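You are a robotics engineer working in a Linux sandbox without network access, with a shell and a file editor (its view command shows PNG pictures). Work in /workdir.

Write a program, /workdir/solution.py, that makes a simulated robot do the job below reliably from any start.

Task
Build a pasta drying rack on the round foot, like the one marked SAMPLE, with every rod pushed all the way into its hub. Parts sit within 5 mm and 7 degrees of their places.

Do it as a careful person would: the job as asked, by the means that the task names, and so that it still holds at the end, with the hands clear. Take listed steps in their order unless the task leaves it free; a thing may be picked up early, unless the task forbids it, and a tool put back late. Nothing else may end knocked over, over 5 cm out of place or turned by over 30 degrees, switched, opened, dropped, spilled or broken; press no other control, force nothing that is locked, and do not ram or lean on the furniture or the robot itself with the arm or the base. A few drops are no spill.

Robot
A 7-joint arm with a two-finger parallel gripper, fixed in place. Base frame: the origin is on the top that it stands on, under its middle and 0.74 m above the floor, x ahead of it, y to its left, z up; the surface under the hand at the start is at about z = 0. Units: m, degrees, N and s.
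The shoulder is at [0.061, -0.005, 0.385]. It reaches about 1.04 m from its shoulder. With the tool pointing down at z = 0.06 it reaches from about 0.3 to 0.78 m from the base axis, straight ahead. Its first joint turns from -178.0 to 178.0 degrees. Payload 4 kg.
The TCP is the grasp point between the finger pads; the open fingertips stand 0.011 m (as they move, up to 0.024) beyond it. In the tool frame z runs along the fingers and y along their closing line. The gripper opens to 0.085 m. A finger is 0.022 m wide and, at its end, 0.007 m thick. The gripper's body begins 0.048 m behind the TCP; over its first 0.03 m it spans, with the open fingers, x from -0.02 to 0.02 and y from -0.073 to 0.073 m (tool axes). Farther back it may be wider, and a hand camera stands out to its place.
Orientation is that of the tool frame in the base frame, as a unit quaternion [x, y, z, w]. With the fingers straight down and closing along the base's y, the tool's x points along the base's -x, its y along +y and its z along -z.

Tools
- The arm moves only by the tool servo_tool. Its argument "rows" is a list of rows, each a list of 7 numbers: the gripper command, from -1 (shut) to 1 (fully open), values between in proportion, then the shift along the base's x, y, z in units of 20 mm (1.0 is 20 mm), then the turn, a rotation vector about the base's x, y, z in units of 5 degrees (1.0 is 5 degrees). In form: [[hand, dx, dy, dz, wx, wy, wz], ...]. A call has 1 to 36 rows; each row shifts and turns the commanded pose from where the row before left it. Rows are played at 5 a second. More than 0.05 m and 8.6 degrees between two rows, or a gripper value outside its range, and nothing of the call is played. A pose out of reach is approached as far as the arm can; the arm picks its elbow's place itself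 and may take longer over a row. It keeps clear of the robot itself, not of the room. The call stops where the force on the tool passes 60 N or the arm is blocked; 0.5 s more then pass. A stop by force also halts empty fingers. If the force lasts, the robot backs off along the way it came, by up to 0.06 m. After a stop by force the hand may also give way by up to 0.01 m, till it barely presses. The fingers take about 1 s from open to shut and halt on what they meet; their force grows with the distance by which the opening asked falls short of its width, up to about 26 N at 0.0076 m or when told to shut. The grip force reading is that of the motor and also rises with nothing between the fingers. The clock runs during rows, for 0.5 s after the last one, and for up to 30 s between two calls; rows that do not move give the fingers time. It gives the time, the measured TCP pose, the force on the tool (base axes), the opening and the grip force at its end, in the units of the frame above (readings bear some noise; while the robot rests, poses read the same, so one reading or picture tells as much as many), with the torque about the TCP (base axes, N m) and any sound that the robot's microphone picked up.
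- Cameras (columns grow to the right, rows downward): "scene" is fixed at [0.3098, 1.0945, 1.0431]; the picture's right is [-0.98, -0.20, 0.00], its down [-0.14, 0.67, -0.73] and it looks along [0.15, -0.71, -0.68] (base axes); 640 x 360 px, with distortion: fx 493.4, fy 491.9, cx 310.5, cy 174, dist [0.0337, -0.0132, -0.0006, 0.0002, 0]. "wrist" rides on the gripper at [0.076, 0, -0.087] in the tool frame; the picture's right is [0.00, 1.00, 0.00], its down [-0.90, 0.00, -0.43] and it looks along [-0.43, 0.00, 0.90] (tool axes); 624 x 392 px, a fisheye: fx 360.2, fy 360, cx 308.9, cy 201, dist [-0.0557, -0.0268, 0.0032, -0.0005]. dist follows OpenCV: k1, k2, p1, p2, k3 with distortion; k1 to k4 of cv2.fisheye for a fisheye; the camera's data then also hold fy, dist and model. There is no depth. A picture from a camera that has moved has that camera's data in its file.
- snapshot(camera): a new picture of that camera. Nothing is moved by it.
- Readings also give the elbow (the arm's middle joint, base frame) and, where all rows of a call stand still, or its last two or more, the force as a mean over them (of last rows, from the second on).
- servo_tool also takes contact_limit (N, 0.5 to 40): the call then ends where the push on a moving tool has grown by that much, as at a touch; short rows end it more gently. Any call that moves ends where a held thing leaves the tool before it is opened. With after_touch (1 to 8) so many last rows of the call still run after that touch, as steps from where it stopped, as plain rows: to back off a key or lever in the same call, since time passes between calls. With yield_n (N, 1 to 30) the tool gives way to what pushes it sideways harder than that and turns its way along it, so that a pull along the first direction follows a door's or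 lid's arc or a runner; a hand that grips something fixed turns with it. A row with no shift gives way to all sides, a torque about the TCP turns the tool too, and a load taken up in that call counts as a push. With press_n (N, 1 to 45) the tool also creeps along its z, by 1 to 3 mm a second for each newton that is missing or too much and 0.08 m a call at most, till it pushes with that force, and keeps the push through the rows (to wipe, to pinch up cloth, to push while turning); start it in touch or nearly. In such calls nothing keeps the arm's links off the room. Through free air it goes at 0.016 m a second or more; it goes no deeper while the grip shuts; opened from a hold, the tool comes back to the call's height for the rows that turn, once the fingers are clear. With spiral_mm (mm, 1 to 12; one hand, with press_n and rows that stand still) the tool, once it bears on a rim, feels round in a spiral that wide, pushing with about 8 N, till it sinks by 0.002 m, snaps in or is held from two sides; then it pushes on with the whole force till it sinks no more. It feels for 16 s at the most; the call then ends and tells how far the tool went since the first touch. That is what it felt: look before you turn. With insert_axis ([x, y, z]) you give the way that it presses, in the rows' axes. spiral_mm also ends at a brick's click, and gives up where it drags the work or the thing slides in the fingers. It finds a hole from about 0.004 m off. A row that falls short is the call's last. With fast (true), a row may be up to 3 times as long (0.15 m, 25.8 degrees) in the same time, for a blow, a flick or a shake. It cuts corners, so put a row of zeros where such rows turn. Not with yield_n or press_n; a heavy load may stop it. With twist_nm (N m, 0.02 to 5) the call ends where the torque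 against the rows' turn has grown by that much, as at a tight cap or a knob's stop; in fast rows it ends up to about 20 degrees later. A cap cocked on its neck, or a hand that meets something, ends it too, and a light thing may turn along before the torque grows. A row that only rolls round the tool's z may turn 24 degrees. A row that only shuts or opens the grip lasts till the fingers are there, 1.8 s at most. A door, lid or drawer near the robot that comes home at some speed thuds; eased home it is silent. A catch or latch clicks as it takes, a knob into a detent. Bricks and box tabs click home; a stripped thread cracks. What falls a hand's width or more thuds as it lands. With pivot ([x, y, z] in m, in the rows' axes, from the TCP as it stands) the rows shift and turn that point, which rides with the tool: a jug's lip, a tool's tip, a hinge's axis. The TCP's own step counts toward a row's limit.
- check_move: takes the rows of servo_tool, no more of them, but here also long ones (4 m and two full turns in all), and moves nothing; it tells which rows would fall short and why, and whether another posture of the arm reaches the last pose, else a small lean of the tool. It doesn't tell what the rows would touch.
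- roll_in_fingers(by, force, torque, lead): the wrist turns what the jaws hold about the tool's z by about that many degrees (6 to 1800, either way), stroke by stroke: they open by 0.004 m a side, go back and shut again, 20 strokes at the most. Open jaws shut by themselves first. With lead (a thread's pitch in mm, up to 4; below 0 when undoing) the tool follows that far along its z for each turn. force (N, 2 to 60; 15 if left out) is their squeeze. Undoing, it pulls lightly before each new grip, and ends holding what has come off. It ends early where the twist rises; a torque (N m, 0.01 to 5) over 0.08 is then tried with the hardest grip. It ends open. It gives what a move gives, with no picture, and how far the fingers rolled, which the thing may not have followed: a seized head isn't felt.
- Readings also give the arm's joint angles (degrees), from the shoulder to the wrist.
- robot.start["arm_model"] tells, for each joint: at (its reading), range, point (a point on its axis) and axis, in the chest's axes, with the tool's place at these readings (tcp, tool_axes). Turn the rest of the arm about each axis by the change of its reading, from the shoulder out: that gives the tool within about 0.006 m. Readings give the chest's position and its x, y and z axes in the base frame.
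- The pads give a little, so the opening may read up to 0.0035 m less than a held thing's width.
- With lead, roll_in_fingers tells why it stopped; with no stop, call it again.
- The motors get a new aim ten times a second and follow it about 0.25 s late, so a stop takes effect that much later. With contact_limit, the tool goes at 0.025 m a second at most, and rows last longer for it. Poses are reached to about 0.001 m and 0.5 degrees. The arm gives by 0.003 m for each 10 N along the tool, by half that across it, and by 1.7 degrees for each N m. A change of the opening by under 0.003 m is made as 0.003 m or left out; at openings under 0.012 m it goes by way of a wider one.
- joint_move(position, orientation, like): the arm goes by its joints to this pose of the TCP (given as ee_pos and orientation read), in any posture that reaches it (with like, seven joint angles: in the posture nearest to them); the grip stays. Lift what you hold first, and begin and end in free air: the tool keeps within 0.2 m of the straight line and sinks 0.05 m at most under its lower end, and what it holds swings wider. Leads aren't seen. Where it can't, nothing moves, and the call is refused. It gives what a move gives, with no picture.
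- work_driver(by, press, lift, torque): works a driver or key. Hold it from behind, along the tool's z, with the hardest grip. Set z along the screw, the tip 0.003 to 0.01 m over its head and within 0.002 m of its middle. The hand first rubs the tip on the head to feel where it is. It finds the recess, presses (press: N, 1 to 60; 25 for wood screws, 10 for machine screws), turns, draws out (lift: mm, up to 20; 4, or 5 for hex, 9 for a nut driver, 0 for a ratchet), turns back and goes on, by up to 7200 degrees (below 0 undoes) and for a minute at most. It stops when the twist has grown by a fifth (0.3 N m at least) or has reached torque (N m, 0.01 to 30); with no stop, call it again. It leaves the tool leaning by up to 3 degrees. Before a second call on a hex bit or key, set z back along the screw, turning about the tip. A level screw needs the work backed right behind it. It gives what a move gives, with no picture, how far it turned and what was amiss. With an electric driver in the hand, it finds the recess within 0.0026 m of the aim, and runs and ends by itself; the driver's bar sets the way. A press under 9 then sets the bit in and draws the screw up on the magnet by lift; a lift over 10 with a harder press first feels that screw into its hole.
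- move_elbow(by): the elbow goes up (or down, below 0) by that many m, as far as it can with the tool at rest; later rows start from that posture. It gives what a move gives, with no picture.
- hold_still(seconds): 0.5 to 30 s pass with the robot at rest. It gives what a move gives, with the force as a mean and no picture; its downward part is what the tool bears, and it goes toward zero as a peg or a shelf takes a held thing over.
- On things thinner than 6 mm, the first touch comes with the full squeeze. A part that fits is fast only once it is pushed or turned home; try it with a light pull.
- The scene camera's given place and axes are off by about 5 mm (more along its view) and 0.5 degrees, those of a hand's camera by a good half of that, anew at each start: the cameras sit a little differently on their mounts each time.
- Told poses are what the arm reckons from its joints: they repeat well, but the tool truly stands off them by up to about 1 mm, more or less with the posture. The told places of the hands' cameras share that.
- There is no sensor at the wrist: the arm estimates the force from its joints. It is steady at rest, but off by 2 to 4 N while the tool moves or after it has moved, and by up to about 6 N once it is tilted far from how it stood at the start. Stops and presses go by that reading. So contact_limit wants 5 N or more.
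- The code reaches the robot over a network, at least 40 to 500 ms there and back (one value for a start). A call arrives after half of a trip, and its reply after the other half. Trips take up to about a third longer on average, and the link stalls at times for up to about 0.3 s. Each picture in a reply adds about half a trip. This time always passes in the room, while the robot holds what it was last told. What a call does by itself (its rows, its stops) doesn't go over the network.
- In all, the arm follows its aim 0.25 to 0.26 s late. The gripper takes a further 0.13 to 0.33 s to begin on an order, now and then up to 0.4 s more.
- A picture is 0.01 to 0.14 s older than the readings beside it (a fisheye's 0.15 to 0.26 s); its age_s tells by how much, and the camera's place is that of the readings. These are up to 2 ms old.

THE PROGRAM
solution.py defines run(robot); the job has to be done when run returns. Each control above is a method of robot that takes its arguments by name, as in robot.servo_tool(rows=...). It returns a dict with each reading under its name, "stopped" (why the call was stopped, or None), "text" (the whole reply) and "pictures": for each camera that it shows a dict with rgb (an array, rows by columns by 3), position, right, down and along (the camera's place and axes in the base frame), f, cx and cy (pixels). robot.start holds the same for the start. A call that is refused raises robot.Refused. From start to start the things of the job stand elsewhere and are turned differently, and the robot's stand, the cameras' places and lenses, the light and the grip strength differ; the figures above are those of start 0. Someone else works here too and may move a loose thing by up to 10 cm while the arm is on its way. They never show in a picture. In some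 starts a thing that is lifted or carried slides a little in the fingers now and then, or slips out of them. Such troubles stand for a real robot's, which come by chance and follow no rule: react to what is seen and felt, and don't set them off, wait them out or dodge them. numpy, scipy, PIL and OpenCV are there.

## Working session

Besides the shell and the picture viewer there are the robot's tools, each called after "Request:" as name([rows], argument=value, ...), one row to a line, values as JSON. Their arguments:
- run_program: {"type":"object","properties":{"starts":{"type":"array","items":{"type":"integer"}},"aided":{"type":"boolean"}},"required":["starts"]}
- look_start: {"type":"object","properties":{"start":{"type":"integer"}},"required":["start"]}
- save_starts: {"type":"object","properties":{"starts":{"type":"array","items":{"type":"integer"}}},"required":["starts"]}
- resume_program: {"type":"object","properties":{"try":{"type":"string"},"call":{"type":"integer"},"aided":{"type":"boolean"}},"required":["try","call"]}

Start 0 reads:
time_s: 0.0
ee_pos: [0.5475, -0.0988, 0.2489]
orientation: [-0.001, 1.0, 0.0, 0.0]
force: [0.0, 0.0, 0.0]
ft_torque: [0.0, 0.0, 0.0]
grip_width: 0.0853
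finger_force: 0.1
joint angles: [15.5, 39.6, 45.2, 90.8, -30.6, 62.6, -142.4]
elbow: [0.3239, 0.0659, 0.7061]
chest position: [-0.0, -0.0001, 0.3848]
chest axes: [[1.0, 0.0003, 0.0], [-0.0003, 1.0, 0.0], [0.0, 0.0, 1.0]]
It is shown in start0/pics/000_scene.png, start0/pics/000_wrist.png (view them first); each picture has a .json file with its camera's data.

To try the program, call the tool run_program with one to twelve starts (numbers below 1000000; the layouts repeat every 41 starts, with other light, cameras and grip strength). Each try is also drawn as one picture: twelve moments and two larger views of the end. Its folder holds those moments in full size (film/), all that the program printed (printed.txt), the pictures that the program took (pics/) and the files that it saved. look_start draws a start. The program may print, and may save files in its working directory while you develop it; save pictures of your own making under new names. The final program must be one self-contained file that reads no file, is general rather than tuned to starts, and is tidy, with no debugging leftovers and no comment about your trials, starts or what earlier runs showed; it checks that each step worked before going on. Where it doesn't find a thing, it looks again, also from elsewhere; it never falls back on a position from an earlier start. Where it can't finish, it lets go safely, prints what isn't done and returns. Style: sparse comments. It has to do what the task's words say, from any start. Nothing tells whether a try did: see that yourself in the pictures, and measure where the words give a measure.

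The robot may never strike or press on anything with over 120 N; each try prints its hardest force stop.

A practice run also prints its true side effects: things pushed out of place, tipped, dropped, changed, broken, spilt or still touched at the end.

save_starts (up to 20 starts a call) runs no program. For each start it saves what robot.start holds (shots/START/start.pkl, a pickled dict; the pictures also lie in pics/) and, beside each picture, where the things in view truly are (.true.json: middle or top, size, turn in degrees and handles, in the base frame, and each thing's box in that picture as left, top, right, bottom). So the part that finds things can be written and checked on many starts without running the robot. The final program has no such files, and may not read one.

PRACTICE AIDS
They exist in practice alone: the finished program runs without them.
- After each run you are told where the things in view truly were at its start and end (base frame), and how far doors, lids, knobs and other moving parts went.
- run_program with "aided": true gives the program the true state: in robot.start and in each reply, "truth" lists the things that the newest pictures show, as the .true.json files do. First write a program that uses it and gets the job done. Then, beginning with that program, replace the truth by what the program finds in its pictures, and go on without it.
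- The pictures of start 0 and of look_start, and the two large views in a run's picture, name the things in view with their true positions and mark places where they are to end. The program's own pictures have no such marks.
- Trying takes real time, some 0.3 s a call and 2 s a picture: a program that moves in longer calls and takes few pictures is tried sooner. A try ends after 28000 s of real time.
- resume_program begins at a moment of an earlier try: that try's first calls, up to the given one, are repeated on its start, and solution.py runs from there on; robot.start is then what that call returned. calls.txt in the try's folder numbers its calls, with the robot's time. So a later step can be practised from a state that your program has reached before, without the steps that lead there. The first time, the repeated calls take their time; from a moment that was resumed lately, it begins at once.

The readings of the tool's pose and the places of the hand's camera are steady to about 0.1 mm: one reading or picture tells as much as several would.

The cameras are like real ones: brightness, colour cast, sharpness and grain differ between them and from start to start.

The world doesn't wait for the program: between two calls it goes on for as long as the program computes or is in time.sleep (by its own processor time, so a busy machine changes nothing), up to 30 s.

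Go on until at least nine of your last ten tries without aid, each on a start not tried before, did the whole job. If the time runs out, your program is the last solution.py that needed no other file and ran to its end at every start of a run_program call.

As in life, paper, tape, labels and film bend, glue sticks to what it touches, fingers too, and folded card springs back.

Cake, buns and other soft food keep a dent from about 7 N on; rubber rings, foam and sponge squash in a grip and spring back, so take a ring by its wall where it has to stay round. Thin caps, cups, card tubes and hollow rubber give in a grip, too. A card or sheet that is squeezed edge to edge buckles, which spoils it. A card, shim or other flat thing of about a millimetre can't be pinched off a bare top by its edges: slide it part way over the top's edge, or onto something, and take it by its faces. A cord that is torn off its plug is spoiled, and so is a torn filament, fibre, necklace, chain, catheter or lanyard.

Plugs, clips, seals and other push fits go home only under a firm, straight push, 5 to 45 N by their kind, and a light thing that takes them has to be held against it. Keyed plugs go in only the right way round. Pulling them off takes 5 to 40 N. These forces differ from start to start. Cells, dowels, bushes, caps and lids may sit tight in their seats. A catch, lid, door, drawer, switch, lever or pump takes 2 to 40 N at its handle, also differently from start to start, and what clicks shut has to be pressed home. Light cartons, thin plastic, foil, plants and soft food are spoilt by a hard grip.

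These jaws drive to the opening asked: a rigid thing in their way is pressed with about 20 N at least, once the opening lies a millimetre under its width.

```bash
cd /workdir; ls -laR . | head -50; cat start0/pics/*.json
```

```text
.:
total 16
drwxr-xr-x  4 agent agent 4096 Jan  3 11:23 .
drwxr-xr-x 22 root  root  4096 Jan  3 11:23 ..
drwxr-xr-x  2 agent agent 4096 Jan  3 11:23 pics
drwxr-xr-x  3 agent agent 4096 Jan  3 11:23 start0

./pics:
total 8
drwxr-xr-x 2 agent agent 4096 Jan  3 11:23 .
drwxr-xr-x 4 agent agent 4096 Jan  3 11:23 ..

./start0:
total 12
drwxr-xr-x 3 agent agent 4096 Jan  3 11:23 .
drwxr-xr-x 4 agent agent 4096 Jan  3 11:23 ..
drwxr-xr-x 2 agent agent 4096 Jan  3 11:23 pics

./start0/pics:
total 672
drwxr-xr-x 2 agent agent   4096 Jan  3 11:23 .
drwxr-xr-x 3 agent agent   4096 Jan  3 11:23 ..
-rw-r--r-- 1 agent agent    278 Jan  1  1970 000_scene.json
-rw-r--r-- 1 agent agent 332544 Jan  1  1970 000_scene.png
-rw-r--r-- 1 agent agent    273 Jan  1  1970 000_wrist.json
-rw-r--r-- 1 agent agent 334783 Jan  1  1970 000_wrist.png
{"position": [0.3098, 1.0945, 1.0431], "right": [-0.9797, -0.2006, 0.0], "down": [-0.1372, 0.6702, -0.7294], "along": [0.1463, -0.7146, -0.6841], "f": 493.4, "cx": 310.5, "cy": 174.0, "fy": 491.9, "dist": [0.0337, -0.0132, -0.0006, 0.0002, 0], "model": "radial", "age_s": 0.047}{"position": [0.4716, -0.099, 0.3344], "right": [-0.0012, 1.0, 0.0009], "down": [0.9026, 0.0007, 0.4306], "along": [0.4306, 0.0013, -0.9026], "f": 360.2, "cx": 308.9, "cy": 201.0, "fy": 360.0, "dist": [-0.0557, -0.0268, 0.0032, -0.0005], "model": "fisheye", "age_s": 0.197}
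```

View /workdir/start0/pics/000_scene.png

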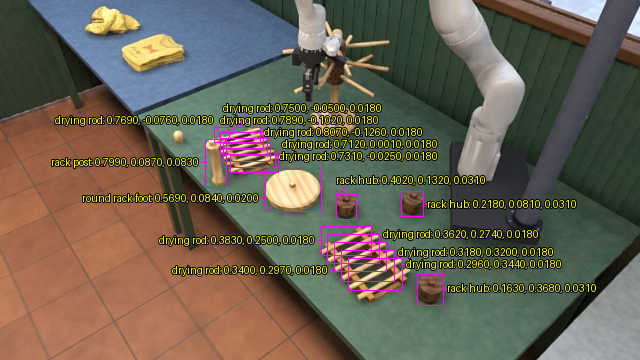

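View /workdir/start0/pics/000_wrist.png

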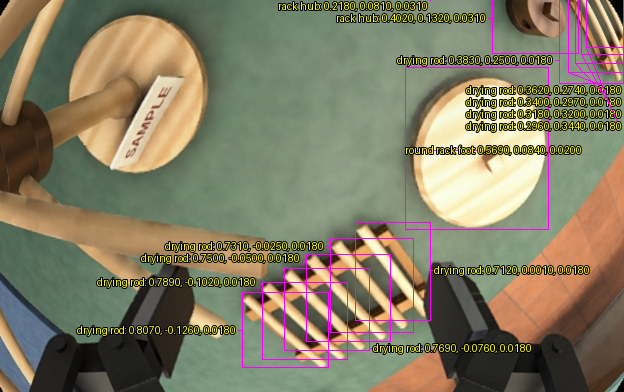

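Request:
save_starts(starts=[0,1,2,3,4,5,6,7,8,9,10,11,12,13,14,15,16,17,18,19])

```text
shots/0: start.pkl, pics/000_scene.true.json, pics/000_wrist.true.json
shots/1: start.pkl, pics/000_scene.true.json, pics/000_wrist.true.json
shots/2: start.pkl, pics/000_scene.true.json, pics/000_wrist.true.json
shots/3: start.pkl, pics/000_scene.true.json, pics/000_wrist.true.json
shots/4: start.pkl, pics/000_scene.true.json, pics/000_wrist.true.json
shots/5: start.pkl, pics/000_scene.true.json, pics/000_wrist.true.json
shots/6: start.pkl, pics/000_scene.true.json, pics/000_wrist.true.json
shots/7: start.pkl, pics/000_scene.true.json, pics/000_wrist.true.json
shots/8: start.pkl, pics/000_scene.true.json, pics/000_wrist.true.json
shots/9: start.pkl, pics/000_scene.true.json, pics/000_wrist.true.json
shots/10: start.pkl, pics/000_scene.true.json, pics/000_wrist.true.json
shots/11: start.pkl, pics/000_scene.true.json, pics/000_wrist.true.json
shots/12: start.pkl, pics/000_scene.true.json, pics/000_wrist.true.json
shots/13: start.pkl, pics/000_scene.true.json, pics/000_wrist.true.json
shots/14: start.pkl, pics/000_scene.true.json, pics/000_wrist.true.json
shots/15: start.pkl, pics/000_scene.true.json, pics/000_wrist.true.json
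shots/16: start.pkl, pics/000_scene.true.json, pics/000_wrist.true.json
shots/17: start.pkl, pics/000_scene.true.json, pics/000_wrist.true.json
shots/18: start.pkl, pics/000_scene.true.json, pics/000_wrist.true.json
shots/19: start.pkl, pics/000_scene.true.json, pics/000_wrist.true.json
```

```bash
cd /workdir; ls -R shots | head -30; cat shots/0/pics/*.true.json; nproc; free -g; python3 -c "import cv2, scipy, numpy, sys; print(cv2.__version__, scipy.__version__, numpy.__version__, sys.version)"; pip list 2>/dev/null
```

```text
shots:
0
1
10
11
12
13
14
15
16
17
18
19
2
3
4
5
6
7
8
9

shots/0:
pics
start.pkl

shots/0/pics:
000_scene.json
000_scene.png
000_scene.true.json
{"time_s": 0.0, "things": [{"name": "round rack foot", "centre": [0.569, 0.084, 0.02], "size": [0.164, 0.164, 0.039], "yaw": 127.0, "tilt": 0, "foot_top_z": [0.0, 0.039], "box": [265, 169, 321, 211]}, {"name": "rack post", "centre": [0.799, 0.087, 0.083], "size": [0.04, 0.04, 0.165], "yaw": -57.0, "tilt": 0, "foot_top_z": [0.0, 0.165], "box": [205, 139, 226, 187]}, {"name": "rack hub", "centre": [0.163, 0.368, 0.031], "size": [0.056, 0.056, 0.061], "yaw": -126.0, "tilt": 0, "foot_top_z": [0.0, 0.061], "box": [417, 274, 443, 305]}, {"name": "drying rod", "centre": [0.807, -0.126, 0.018], "size": [0.012, 0.012, 0.16], "yaw": 127.0, "tilt": 90, "foot_top_z": [0.011, 0.025], "box": [214, 127, 260, 142]}, {"name": "drying rod", "centre": [0.789, -0.102, 0.018], "size": [0.012, 0.012, 0.16], "yaw": 127.0, "tilt": 90, "foot_top_z": [0.011, 0.025], "box": [220, 132, 263, 148]}, {"name": "drying rod", "centre": [0.769, -0.076, 0.018], "size": [0.012, 0.012, 0.16], "yaw": 127.0, "tilt": 90, "foot_top_z": [0.011, 0.025], "box": [220, 138, 267, 154]}, {"name": "drying rod", "centre": [0.75, -0.05, 0.018], "size":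 [0.012, 0.012, 0.16], "yaw": 127.0, "tilt": 90, "foot_top_z": [0.011, 0.025], "box": [223, 143, 270, 161]}, {"name": "rack hub", "centre": [0.218, 0.081, 0.031], "size": [0.056, 0.056, 0.061], "yaw": 21.0, "tilt": 0, "foot_top_z": [0.0, 0.061], "box": [401, 191, 423, 216]}, {"name": "drying rod", "centre": [0.731, -0.025, 0.018], "size": [0.012, 0.012, 0.16], "yaw": 127.0, "tilt": 90, "foot_top_z": [0.011, 0.025], "box": [226, 149, 275, 167]}, {"name": "drying rod", "centre": [0.712, 0.001, 0.018], "size": [0.012, 0.012, 0.16], "yaw": 127.0, "tilt": 90, "foot_top_z": [0.011, 0.025], "box": [230, 155, 278, 172]}, {"name": "drying rod", "centre": [0.383, 0.25, 0.018], "size": [0.012, 0.012, 0.16], "yaw": 133.0, "tilt": 90, "foot_top_z": [0.011, 0.025], "box": [321, 226, 371, 255]}, {"name": "drying rod", "centre": [0.362, 0.274, 0.018], "size": [0.012, 0.012, 0.16], "yaw": 133.0, "tilt": 90, "foot_top_z": [0.011, 0.025], "box": [327, 234, 379, 263]}, {"name": "rack hub", "centre": [0.402, 0.132, 0.031], "size": [0.056, 0.056, 0.061], "yaw": 47.0, "tilt": 0, "foot_top_z": [0.0, 0.061], "box": [336, 194, 356, 219]}, {"name": "drying rod", "centre": [0.34, 0.297, 0.018], "size": [0.012, 0.012, 0.16], "yaw": 133.0, "tilt": 90, "foot_top_z": [0.011, 0.025], "box": [334, 242, 386, 271]}, {"name": "drying rod", "centre": [0.318, 0.32, 0.018], "size": [0.012, 0.012, 0.16], "yaw": 133.0, "tilt": 90, "foot_top_z": [0.011, 0.025], "box": [341, 250, 394, 281]}, {"name": "drying rod", "centre": [0.296, 0.344, 0.018], "size": [0.012, 0.012, 0.16], "yaw": 133.0, "tilt": 90, "foot_top_z": [0.011, 0.025], "box": [348, 258, 402, 290]}]}{"time_s": 0.0, "things": [{"name": "round rack foot", "centre": [0.569, 0.084, 0.02], "size": [0.164, 0.164, 0.039], "yaw": 127.0, "tilt": 0, "foot_top_z":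 [0.0, 0.039], "box": [405, 67, 548, 229]}, {"name": "rack post", "centre": [0.799, 0.087, 0.083], "size": [0.04, 0.04, 0.165], "yaw": -57.0, "tilt": 0, "foot_top_z": [0.0, 0.165]}, {"name": "rack hub", "centre": [0.163, 0.368, 0.031], "size": [0.056, 0.056, 0.061], "yaw": -126.0, "tilt": 0, "foot_top_z": [0.0, 0.061]}, {"name": "drying rod", "centre": [0.807, -0.126, 0.018], "size": [0.012, 0.012, 0.16], "yaw": 127.0, "tilt": 90, "foot_top_z": [0.011, 0.025], "box": [242, 292, 328, 367]}, {"name": "drying rod", "centre": [0.789, -0.102, 0.018], "size": [0.012, 0.012, 0.16], "yaw": 127.0, "tilt": 90, "foot_top_z": [0.011, 0.025], "box": [262, 282, 347, 359]}, {"name": "drying rod", "centre": [0.769, -0.076, 0.018], "size": [0.012, 0.012, 0.16], "yaw": 127.0, "tilt": 90, "foot_top_z": [0.011, 0.025], "box": [284, 268, 369, 350]}, {"name": "drying rod", "centre": [0.75, -0.05, 0.018], "size": [0.012, 0.012, 0.16], "yaw": 127.0, "tilt": 90, "foot_top_z": [0.011, 0.025], "box": [306, 254, 390, 341]}, {"name": "rack hub", "centre": [0.218, 0.081, 0.031], "size": [0.056, 0.056, 0.061], "yaw": 21.0, "tilt": 0, "foot_top_z": [0.0, 0.061], "box": [434, -145, 532, -84]}, {"name": "drying rod", "centre": [0.731, -0.025, 0.018], "size": [0.012, 0.012, 0.16], "yaw": 127.0, "tilt": 90, "foot_top_z": [0.011, 0.025], "box": [330, 238, 413, 332]}, {"name": "drying rod", "centre": [0.712, 0.001, 0.018], "size": [0.012, 0.012, 0.16], "yaw": 127.0, "tilt": 90, "foot_top_z": [0.011, 0.025], "box": [355, 222, 430, 320]}, {"name": "drying rod", "centre": [0.383, 0.25, 0.018], "size": [0.012, 0.012, 0.16], "yaw": 133.0, "tilt": 90, "foot_top_z": [0.011, 0.025], "box": [559, -36, 623, 83]}, {"name": "drying rod", "centre": [0.362, 0.274, 0.018], "size": [0.012, 0.012, 0.16], "yaw": 133.0, "tilt":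 90, "foot_top_z": [0.011, 0.025], "box": [568, -43, 630, 72]}, {"name": "rack hub", "centre": [0.402, 0.132, 0.031], "size": [0.056, 0.056, 0.061], "yaw": 47.0, "tilt": 0, "foot_top_z": [0.0, 0.061], "box": [492, -33, 578, 53]}, {"name": "drying rod", "centre": [0.34, 0.297, 0.018], "size": [0.012, 0.012, 0.16], "yaw": 133.0, "tilt": 90, "foot_top_z": [0.011, 0.025], "box": [575, -50, 636, 63]}, {"name": "drying rod", "centre": [0.318, 0.32, 0.018], "size": [0.012, 0.012, 0.16], "yaw": 133.0, "tilt": 90, "foot_top_z": [0.011, 0.025], "box": [581, -55, 642, 54]}, {"name": "drying rod", "centre": [0.296, 0.344, 0.018], "size": [0.012, 0.012, 0.16], "yaw": 133.0, "tilt": 90, "foot_top_z": [0.011, 0.025], "box": [586, -59, 646, 47]}]}2
               total        used        free      shared  buff/cache   available
Mem:               3           0           3           0           0           3
Swap:              0           0           0
4.12.0 1.16.1 2.3.5 3.13.15 (main, Aug  5 2026, 12:25:43) [GCC 15.3.0]
```

Request:
save_starts(starts=[20,21,22,23,24,25,26,27,28,29,30,31,32,33,34,35,36,37,38,39])

```text
shots/20: start.pkl, pics/000_scene.true.json, pics/000_wrist.true.json
shots/21: start.pkl, pics/000_scene.true.json, pics/000_wrist.true.json
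shots/22: start.pkl, pics/000_scene.true.json, pics/000_wrist.true.json
shots/23: start.pkl, pics/000_scene.true.json, pics/000_wrist.true.json
shots/24: start.pkl, pics/000_scene.true.json, pics/000_wrist.true.json
shots/25: start.pkl, pics/000_scene.true.json, pics/000_wrist.true.json
shots/26: start.pkl, pics/000_scene.true.json, pics/000_wrist.true.json
shots/27: start.pkl, pics/000_scene.true.json, pics/000_wrist.true.json
shots/28: start.pkl, pics/000_scene.true.json, pics/000_wrist.true.json
shots/29: start.pkl, pics/000_scene.true.json, pics/000_wrist.true.json
shots/30: start.pkl, pics/000_scene.true.json, pics/000_wrist.true.json
shots/31: start.pkl, pics/000_scene.true.json, pics/000_wrist.true.json
shots/32: start.pkl, pics/000_scene.true.json, pics/000_wrist.true.json
shots/33: start.pkl, pics/000_scene.true.json, pics/000_wrist.true.json
shots/34: start.pkl, pics/000_scene.true.json, pics/000_wrist.true.json
shots/35: start.pkl, pics/000_scene.true.json, pics/000_wrist.true.json
shots/36: start.pkl, pics/000_scene.true.json, pics/000_wrist.true.json
shots/37: start.pkl, pics/000_scene.true.json, pics/000_wrist.true.json
shots/38: start.pkl, pics/000_scene.true.json, pics/000_wrist.true.json
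shots/39: start.pkl, pics/000_scene.true.json, pics/000_wrist.true.json
```

```bash
cd /workdir; cat > peek.py <<'E'
import pickle, json, numpy as np
s=pickle.load(open('shots/0/start.pkl','rb'))
for k,v in s.items():
    if k=='pictures':
        for c,p in v.items(): print(c,{a:(b if a!='rgb' else b.shape) for a,b in p.items()})
    else: print(k,repr(v))
import collections
for i in range(20):
    t=json.load(open(f'shots/{i}/pics/000_scene.true.json'))['things']
    s=pickle.load(open(f'shots/{i}/start.pkl','rb'))
    c=collections.Counter((x['name'],tuple(x['size'])) for x in t)
    print(i,dict(c), s['ee_pos'], s['pictures']['scene']['position'])
E
python3 peek.py
```

```text
stopped None
text 'time_s: 0.0\nee_pos: [0.5475, -0.0988, 0.2489]\norientation: [-0.001, 1.0, 0.0, 0.0]\nforce: [0.0, 0.0, 0.0]\nft_torque: [0.0, 0.0, 0.0]\ngrip_width: 0.0853\nfinger_force: 0.1\njoint angles: [15.5, 39.6, 45.2, 90.8, -30.6, 62.6, -142.4]\nelbow: [0.3239, 0.0659, 0.7061]\nchest position: [-0.0, -0.0001, 0.3848]\nchest axes: [[1.0, 0.0003, 0.0], [-0.0003, 1.0, 0.0], [0.0, 0.0, 1.0]]'
time_s 0.0
ee_pos [0.5475, -0.0988, 0.2489]
orientation [-0.001, 1.0, 0.0, 0.0]
force [0.0, 0.0, 0.0]
ft_torque [0.0, 0.0, 0.0]
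grip_width 0.0853
finger_force 0.1
joint angles [15.5, 39.6, 45.2, 90.8, -30.6, 62.6, -142.4]
elbow [0.3239, 0.0659, 0.7061]
chest position [-0.0, -0.0001, 0.3848]
chest axes [[1.0, 0.0003, 0.0], [-0.0003, 1.0, 0.0], [0.0, 0.0, 1.0]]
scene {'position': array([0.3098, 1.0945, 1.0431]), 'right': array([-0.9797, -0.2006,  0.    ]), 'down': array([-0.1372,  0.6702, -0.7294]), 'along': array([ 0.1463, -0.7146, -0.6841]), 'f': 493.4, 'cx': 310.5, 'cy': 174.0, 'fy': 491.9, 'dist': array([ 0.0337, -0.0132, -0.0006,  0.0002,  0.    ]), 'model': 'radial', 'age_s': 0.047, 'rgb': (360, 640, 3)}
wrist {'position': array([ 0.4716, -0.099 ,  0.3344]), 'right': array([-1.2e-03,  1.0e+00,  9.0e-04]), 'down': array([9.026e-01, 7.000e-04, 4.306e-01]), 'along': array([ 0.4306,  0.0013, -0.9026]), 'f': 360.2, 'cx': 308.9, 'cy': 201.0, 'fy': 360.0, 'dist': array([-0.0557, -0.0268,  0.0032, -0.0005]), 'model': 'fisheye', 'age_s': 0.197, 'rgb': (392, 624, 3)}
arm_model {'at': [15.46, 39.61, 45.17, 90.8, -30.65, 62.6, -142.39], 'range': [[-175.0, 175.0], [-126.0, 126.0], [-175.0, 175.0], [2.0, 145.0], [-175.0, 175.0], [-117.0, 117.0], [-175.0, 175.0]], 'point': [[0.06, 0.0, -0.1283], [0.0614, -0.0052, 0.0], [0.1924, 0.0244, 0.1621], [0.3238, 0.0654, 0.3213], [0.4727, -0.0421, 0.2225], [0.5474, -0.0993, 0.1738], [0.5475, -0.0991, 0.0063]], 'axis': [[0.0, 0.0, 1.0], [-0.2665, 0.9638, 0.0], [-0.6145, -0.1699, -0.7704], [0.3387, 0.8251, -0.4521], [-0.7039, 0.5411, 0.4602], [0.6097, 0.7927, 0.0005], [-0.0003, -0.0004, 1.0]], 'slides': [False, False, False, False, False, False, False], 'tcp': [0.5476, -0.099, -0.1357], 'tool_axes': [[-1.0, -0.0008, -0.0003], [-0.0008, 1.0, 0.0004], [0.0003, 0.0004, -1.0]]}
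0 {('round rack foot', (0.164, 0.164, 0.039)): 1, ('rack post', (0.04, 0.04, 0.165)): 1, ('rack hub', (0.056, 0.056, 0.061)): 3, ('drying rod', (0.012, 0.012, 0.16)): 11} [0.5475, -0.0988, 0.2489] [0.3098 1.0945 1.0431]
1 {('round rack foot', (0.164, 0.164, 0.039)): 1, ('rack post', (0.04, 0.04, 0.165)): 1, ('rack hub', (0.056, 0.056, 0.061)): 3, ('drying rod', (0.012, 0.012, 0.16)): 11} [0.4997, -0.2117, 0.3284] [0.9388 0.4727 1.2333]
2 {('round rack foot', (0.164, 0.164, 0.039)): 1, ('rack post', (0.04, 0.04, 0.165)): 1, ('rack hub', (0.056, 0.056, 0.061)): 3, ('drying rod', (0.012, 0.012, 0.16)): 11} [0.3743, -0.3938, 0.253] [1.2898 0.7928 0.4726]
3 {('round rack foot', (0.164, 0.164, 0.039)): 1, ('rack post', (0.04, 0.04, 0.165)): 1, ('rack hub', (0.056, 0.056, 0.061)): 3, ('drying rod', (0.012, 0.012, 0.16)): 11} [0.5421, 0.0412, 0.2626] [1.1093 0.4767 0.7949]
4 {('round rack foot', (0.164, 0.164, 0.039)): 1, ('rack post', (0.04, 0.04, 0.165)): 1, ('rack hub', (0.056, 0.056, 0.061)): 3, ('drying rod', (0.012, 0.012, 0.16)): 11} [0.5418, -0.035, 0.3238] [-0.3901  0.0992  1.2451]
5 {('round rack foot', (0.164, 0.164, 0.039)): 1, ('rack post', (0.04, 0.04, 0.165)): 1, ('rack hub', (0.056, 0.056, 0.061)): 3, ('drying rod', (0.012, 0.012, 0.16)): 11} [0.4502, 0.3568, 0.247] [0.0295 0.4665 1.0759]
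6 {('round rack foot', (0.164, 0.164, 0.039)): 1, ('rack post', (0.04, 0.04, 0.165)): 1, ('rack hub', (0.056, 0.056, 0.061)): 3, ('drying rod', (0.012, 0.012, 0.16)): 11} [0.511, 0.1886, 0.3147] [0.3105 1.0216 0.8358]
7 {('round rack foot', (0.164, 0.164, 0.039)): 1, ('rack post', (0.04, 0.04, 0.165)): 1, ('rack hub', (0.056, 0.056, 0.061)): 3, ('drying rod', (0.012, 0.012, 0.16)): 11} [0.406, -0.2721, 0.2994] [0.7068 0.6551 0.9261]
8 {('round rack foot', (0.164, 0.164, 0.039)): 1, ('rack post', (0.04, 0.04, 0.165)): 1, ('rack hub', (0.056, 0.056, 0.061)): 3, ('drying rod', (0.012, 0.012, 0.16)): 11} [0.5435, -0.0012, 0.2517] [-0.1488  1.0157  0.8753]
9 {('round rack foot', (0.164, 0.164, 0.039)): 1, ('rack post', (0.04, 0.04, 0.165)): 1, ('rack hub', (0.056, 0.056, 0.061)): 3, ('drying rod', (0.012, 0.012, 0.16)): 11} [0.1331, 0.525, 0.2953] [0.2828 0.9205 0.9099]
10 {('round rack foot', (0.164, 0.164, 0.039)): 1, ('rack post', (0.04, 0.04, 0.165)): 1, ('rack hub', (0.056, 0.056, 0.061)): 3, ('drying rod', (0.012, 0.012, 0.16)): 11} [0.3224, -0.2945, 0.3489] [0.2554 0.5467 1.4679]
11 {('round rack foot', (0.164, 0.164, 0.039)): 1, ('rack post', (0.04, 0.04, 0.165)): 1, ('rack hub', (0.056, 0.056, 0.061)): 3, ('drying rod', (0.012, 0.012, 0.16)): 11} [0.3823, -0.4103, 0.2472] [0.5326 0.647  0.6471]
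12 {('round rack foot', (0.164, 0.164, 0.039)): 1, ('rack post', (0.04, 0.04, 0.165)): 1, ('rack hub', (0.056, 0.056, 0.061)): 3, ('drying rod', (0.012, 0.012, 0.16)): 11} [0.5816, -0.0747, 0.2743] [0.5052 0.7923 1.0542]
13 {('round rack foot', (0.164, 0.164, 0.039)): 1, ('rack post', (0.04, 0.04, 0.165)): 1, ('rack hub', (0.056, 0.056, 0.061)): 3, ('drying rod', (0.012, 0.012, 0.16)): 11} [0.433, 0.1356, 0.2846] [-0.166  -0.3751  0.9305]
14 {('round rack foot', (0.164, 0.164, 0.039)): 1, ('rack post', (0.04, 0.04, 0.165)): 1, ('rack hub', (0.056, 0.056, 0.061)): 3, ('drying rod', (0.012, 0.012, 0.16)): 11} [0.3606, -0.3039, 0.3448] [1.254  0.4527 1.1828]
15 {('round rack foot', (0.164, 0.164, 0.039)): 1, ('rack post', (0.04, 0.04, 0.165)): 1, ('rack hub', (0.056, 0.056, 0.061)): 3, ('drying rod', (0.012, 0.012, 0.16)): 11} [0.2153, 0.4547, 0.2592] [0.6085 0.7891 0.9546]
16 {('round rack foot', (0.164, 0.164, 0.039)): 1, ('rack post', (0.04, 0.04, 0.165)): 1, ('rack hub', (0.056, 0.056, 0.061)): 3, ('drying rod', (0.012, 0.012, 0.16)): 11} [0.5031, 0.0587, 0.31] [0.6844 0.835  0.773 ]
17 {('round rack foot', (0.164, 0.164, 0.039)): 1, ('rack post', (0.04, 0.04, 0.165)): 1, ('rack hub', (0.056, 0.056, 0.061)): 3, ('drying rod', (0.012, 0.012, 0.16)): 11} [0.4551, 0.0959, 0.2638] [1.1282 0.2325 1.1371]
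18 {('round rack foot', (0.164, 0.164, 0.039)): 1, ('rack post', (0.04, 0.04, 0.165)): 1, ('rack hub', (0.056, 0.056, 0.061)): 3, ('drying rod', (0.012, 0.012, 0.16)): 11} [0.1309, 0.441, 0.3414] [0.58   1.0287 0.6877]
19 {('round rack foot', (0.164, 0.164, 0.039)): 1, ('rack post', (0.04, 0.04, 0.165)): 1, ('rack hub', (0.056, 0.056, 0.061)): 3, ('drying rod', (0.012, 0.012, 0.16)): 11} [0.5093, 0.1893, 0.3499] [-0.2457 -0.0729  0.9156]
```

```bash
cd /workdir; cat > mont.py <<'E'
import pickle, numpy as np, cv2, sys
def mont(ids, cam, out, cols=3):
    ims=[]
    for i in ids:
        s=pickle.load(open(f'shots/{i}/start.pkl','rb'))
        im=s['pictures'][cam]['rgb'][:,:,::-1].copy()
        if cam=='scene' and im.shape!=(360,640,3): print(i, im.shape); im=cv2.resize(im,(640,360))
        if cam=='wrist' and im.shape!=(392,624,3): print(i, im.shape); im=cv2.resize(im,(624,392))
        cv2.putText(im,str(i),(5,25),0,0.8,(0,255,255),2)
        ims.append(im)
    while len(ims)%cols: ims.append(np.zeros_like(ims[0]))
    cv2.imwrite(out,np.vstack([np.hstack(ims[k:k+cols]) for k in range(0,len(ims),cols)]))
mont(range(0,12),'scene','pics/m_s0.png')
mont(range(12,24),'scene','pics/m_s1.png')
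mont(range(24,36),'scene','pics/m_s2.png')
mont(range(0,12),'wrist','pics/m_w0.png')
mont(range(12,24),'wrist','pics/m_w1.png')
E
python3 mont.py
```

```text
(no output)
```

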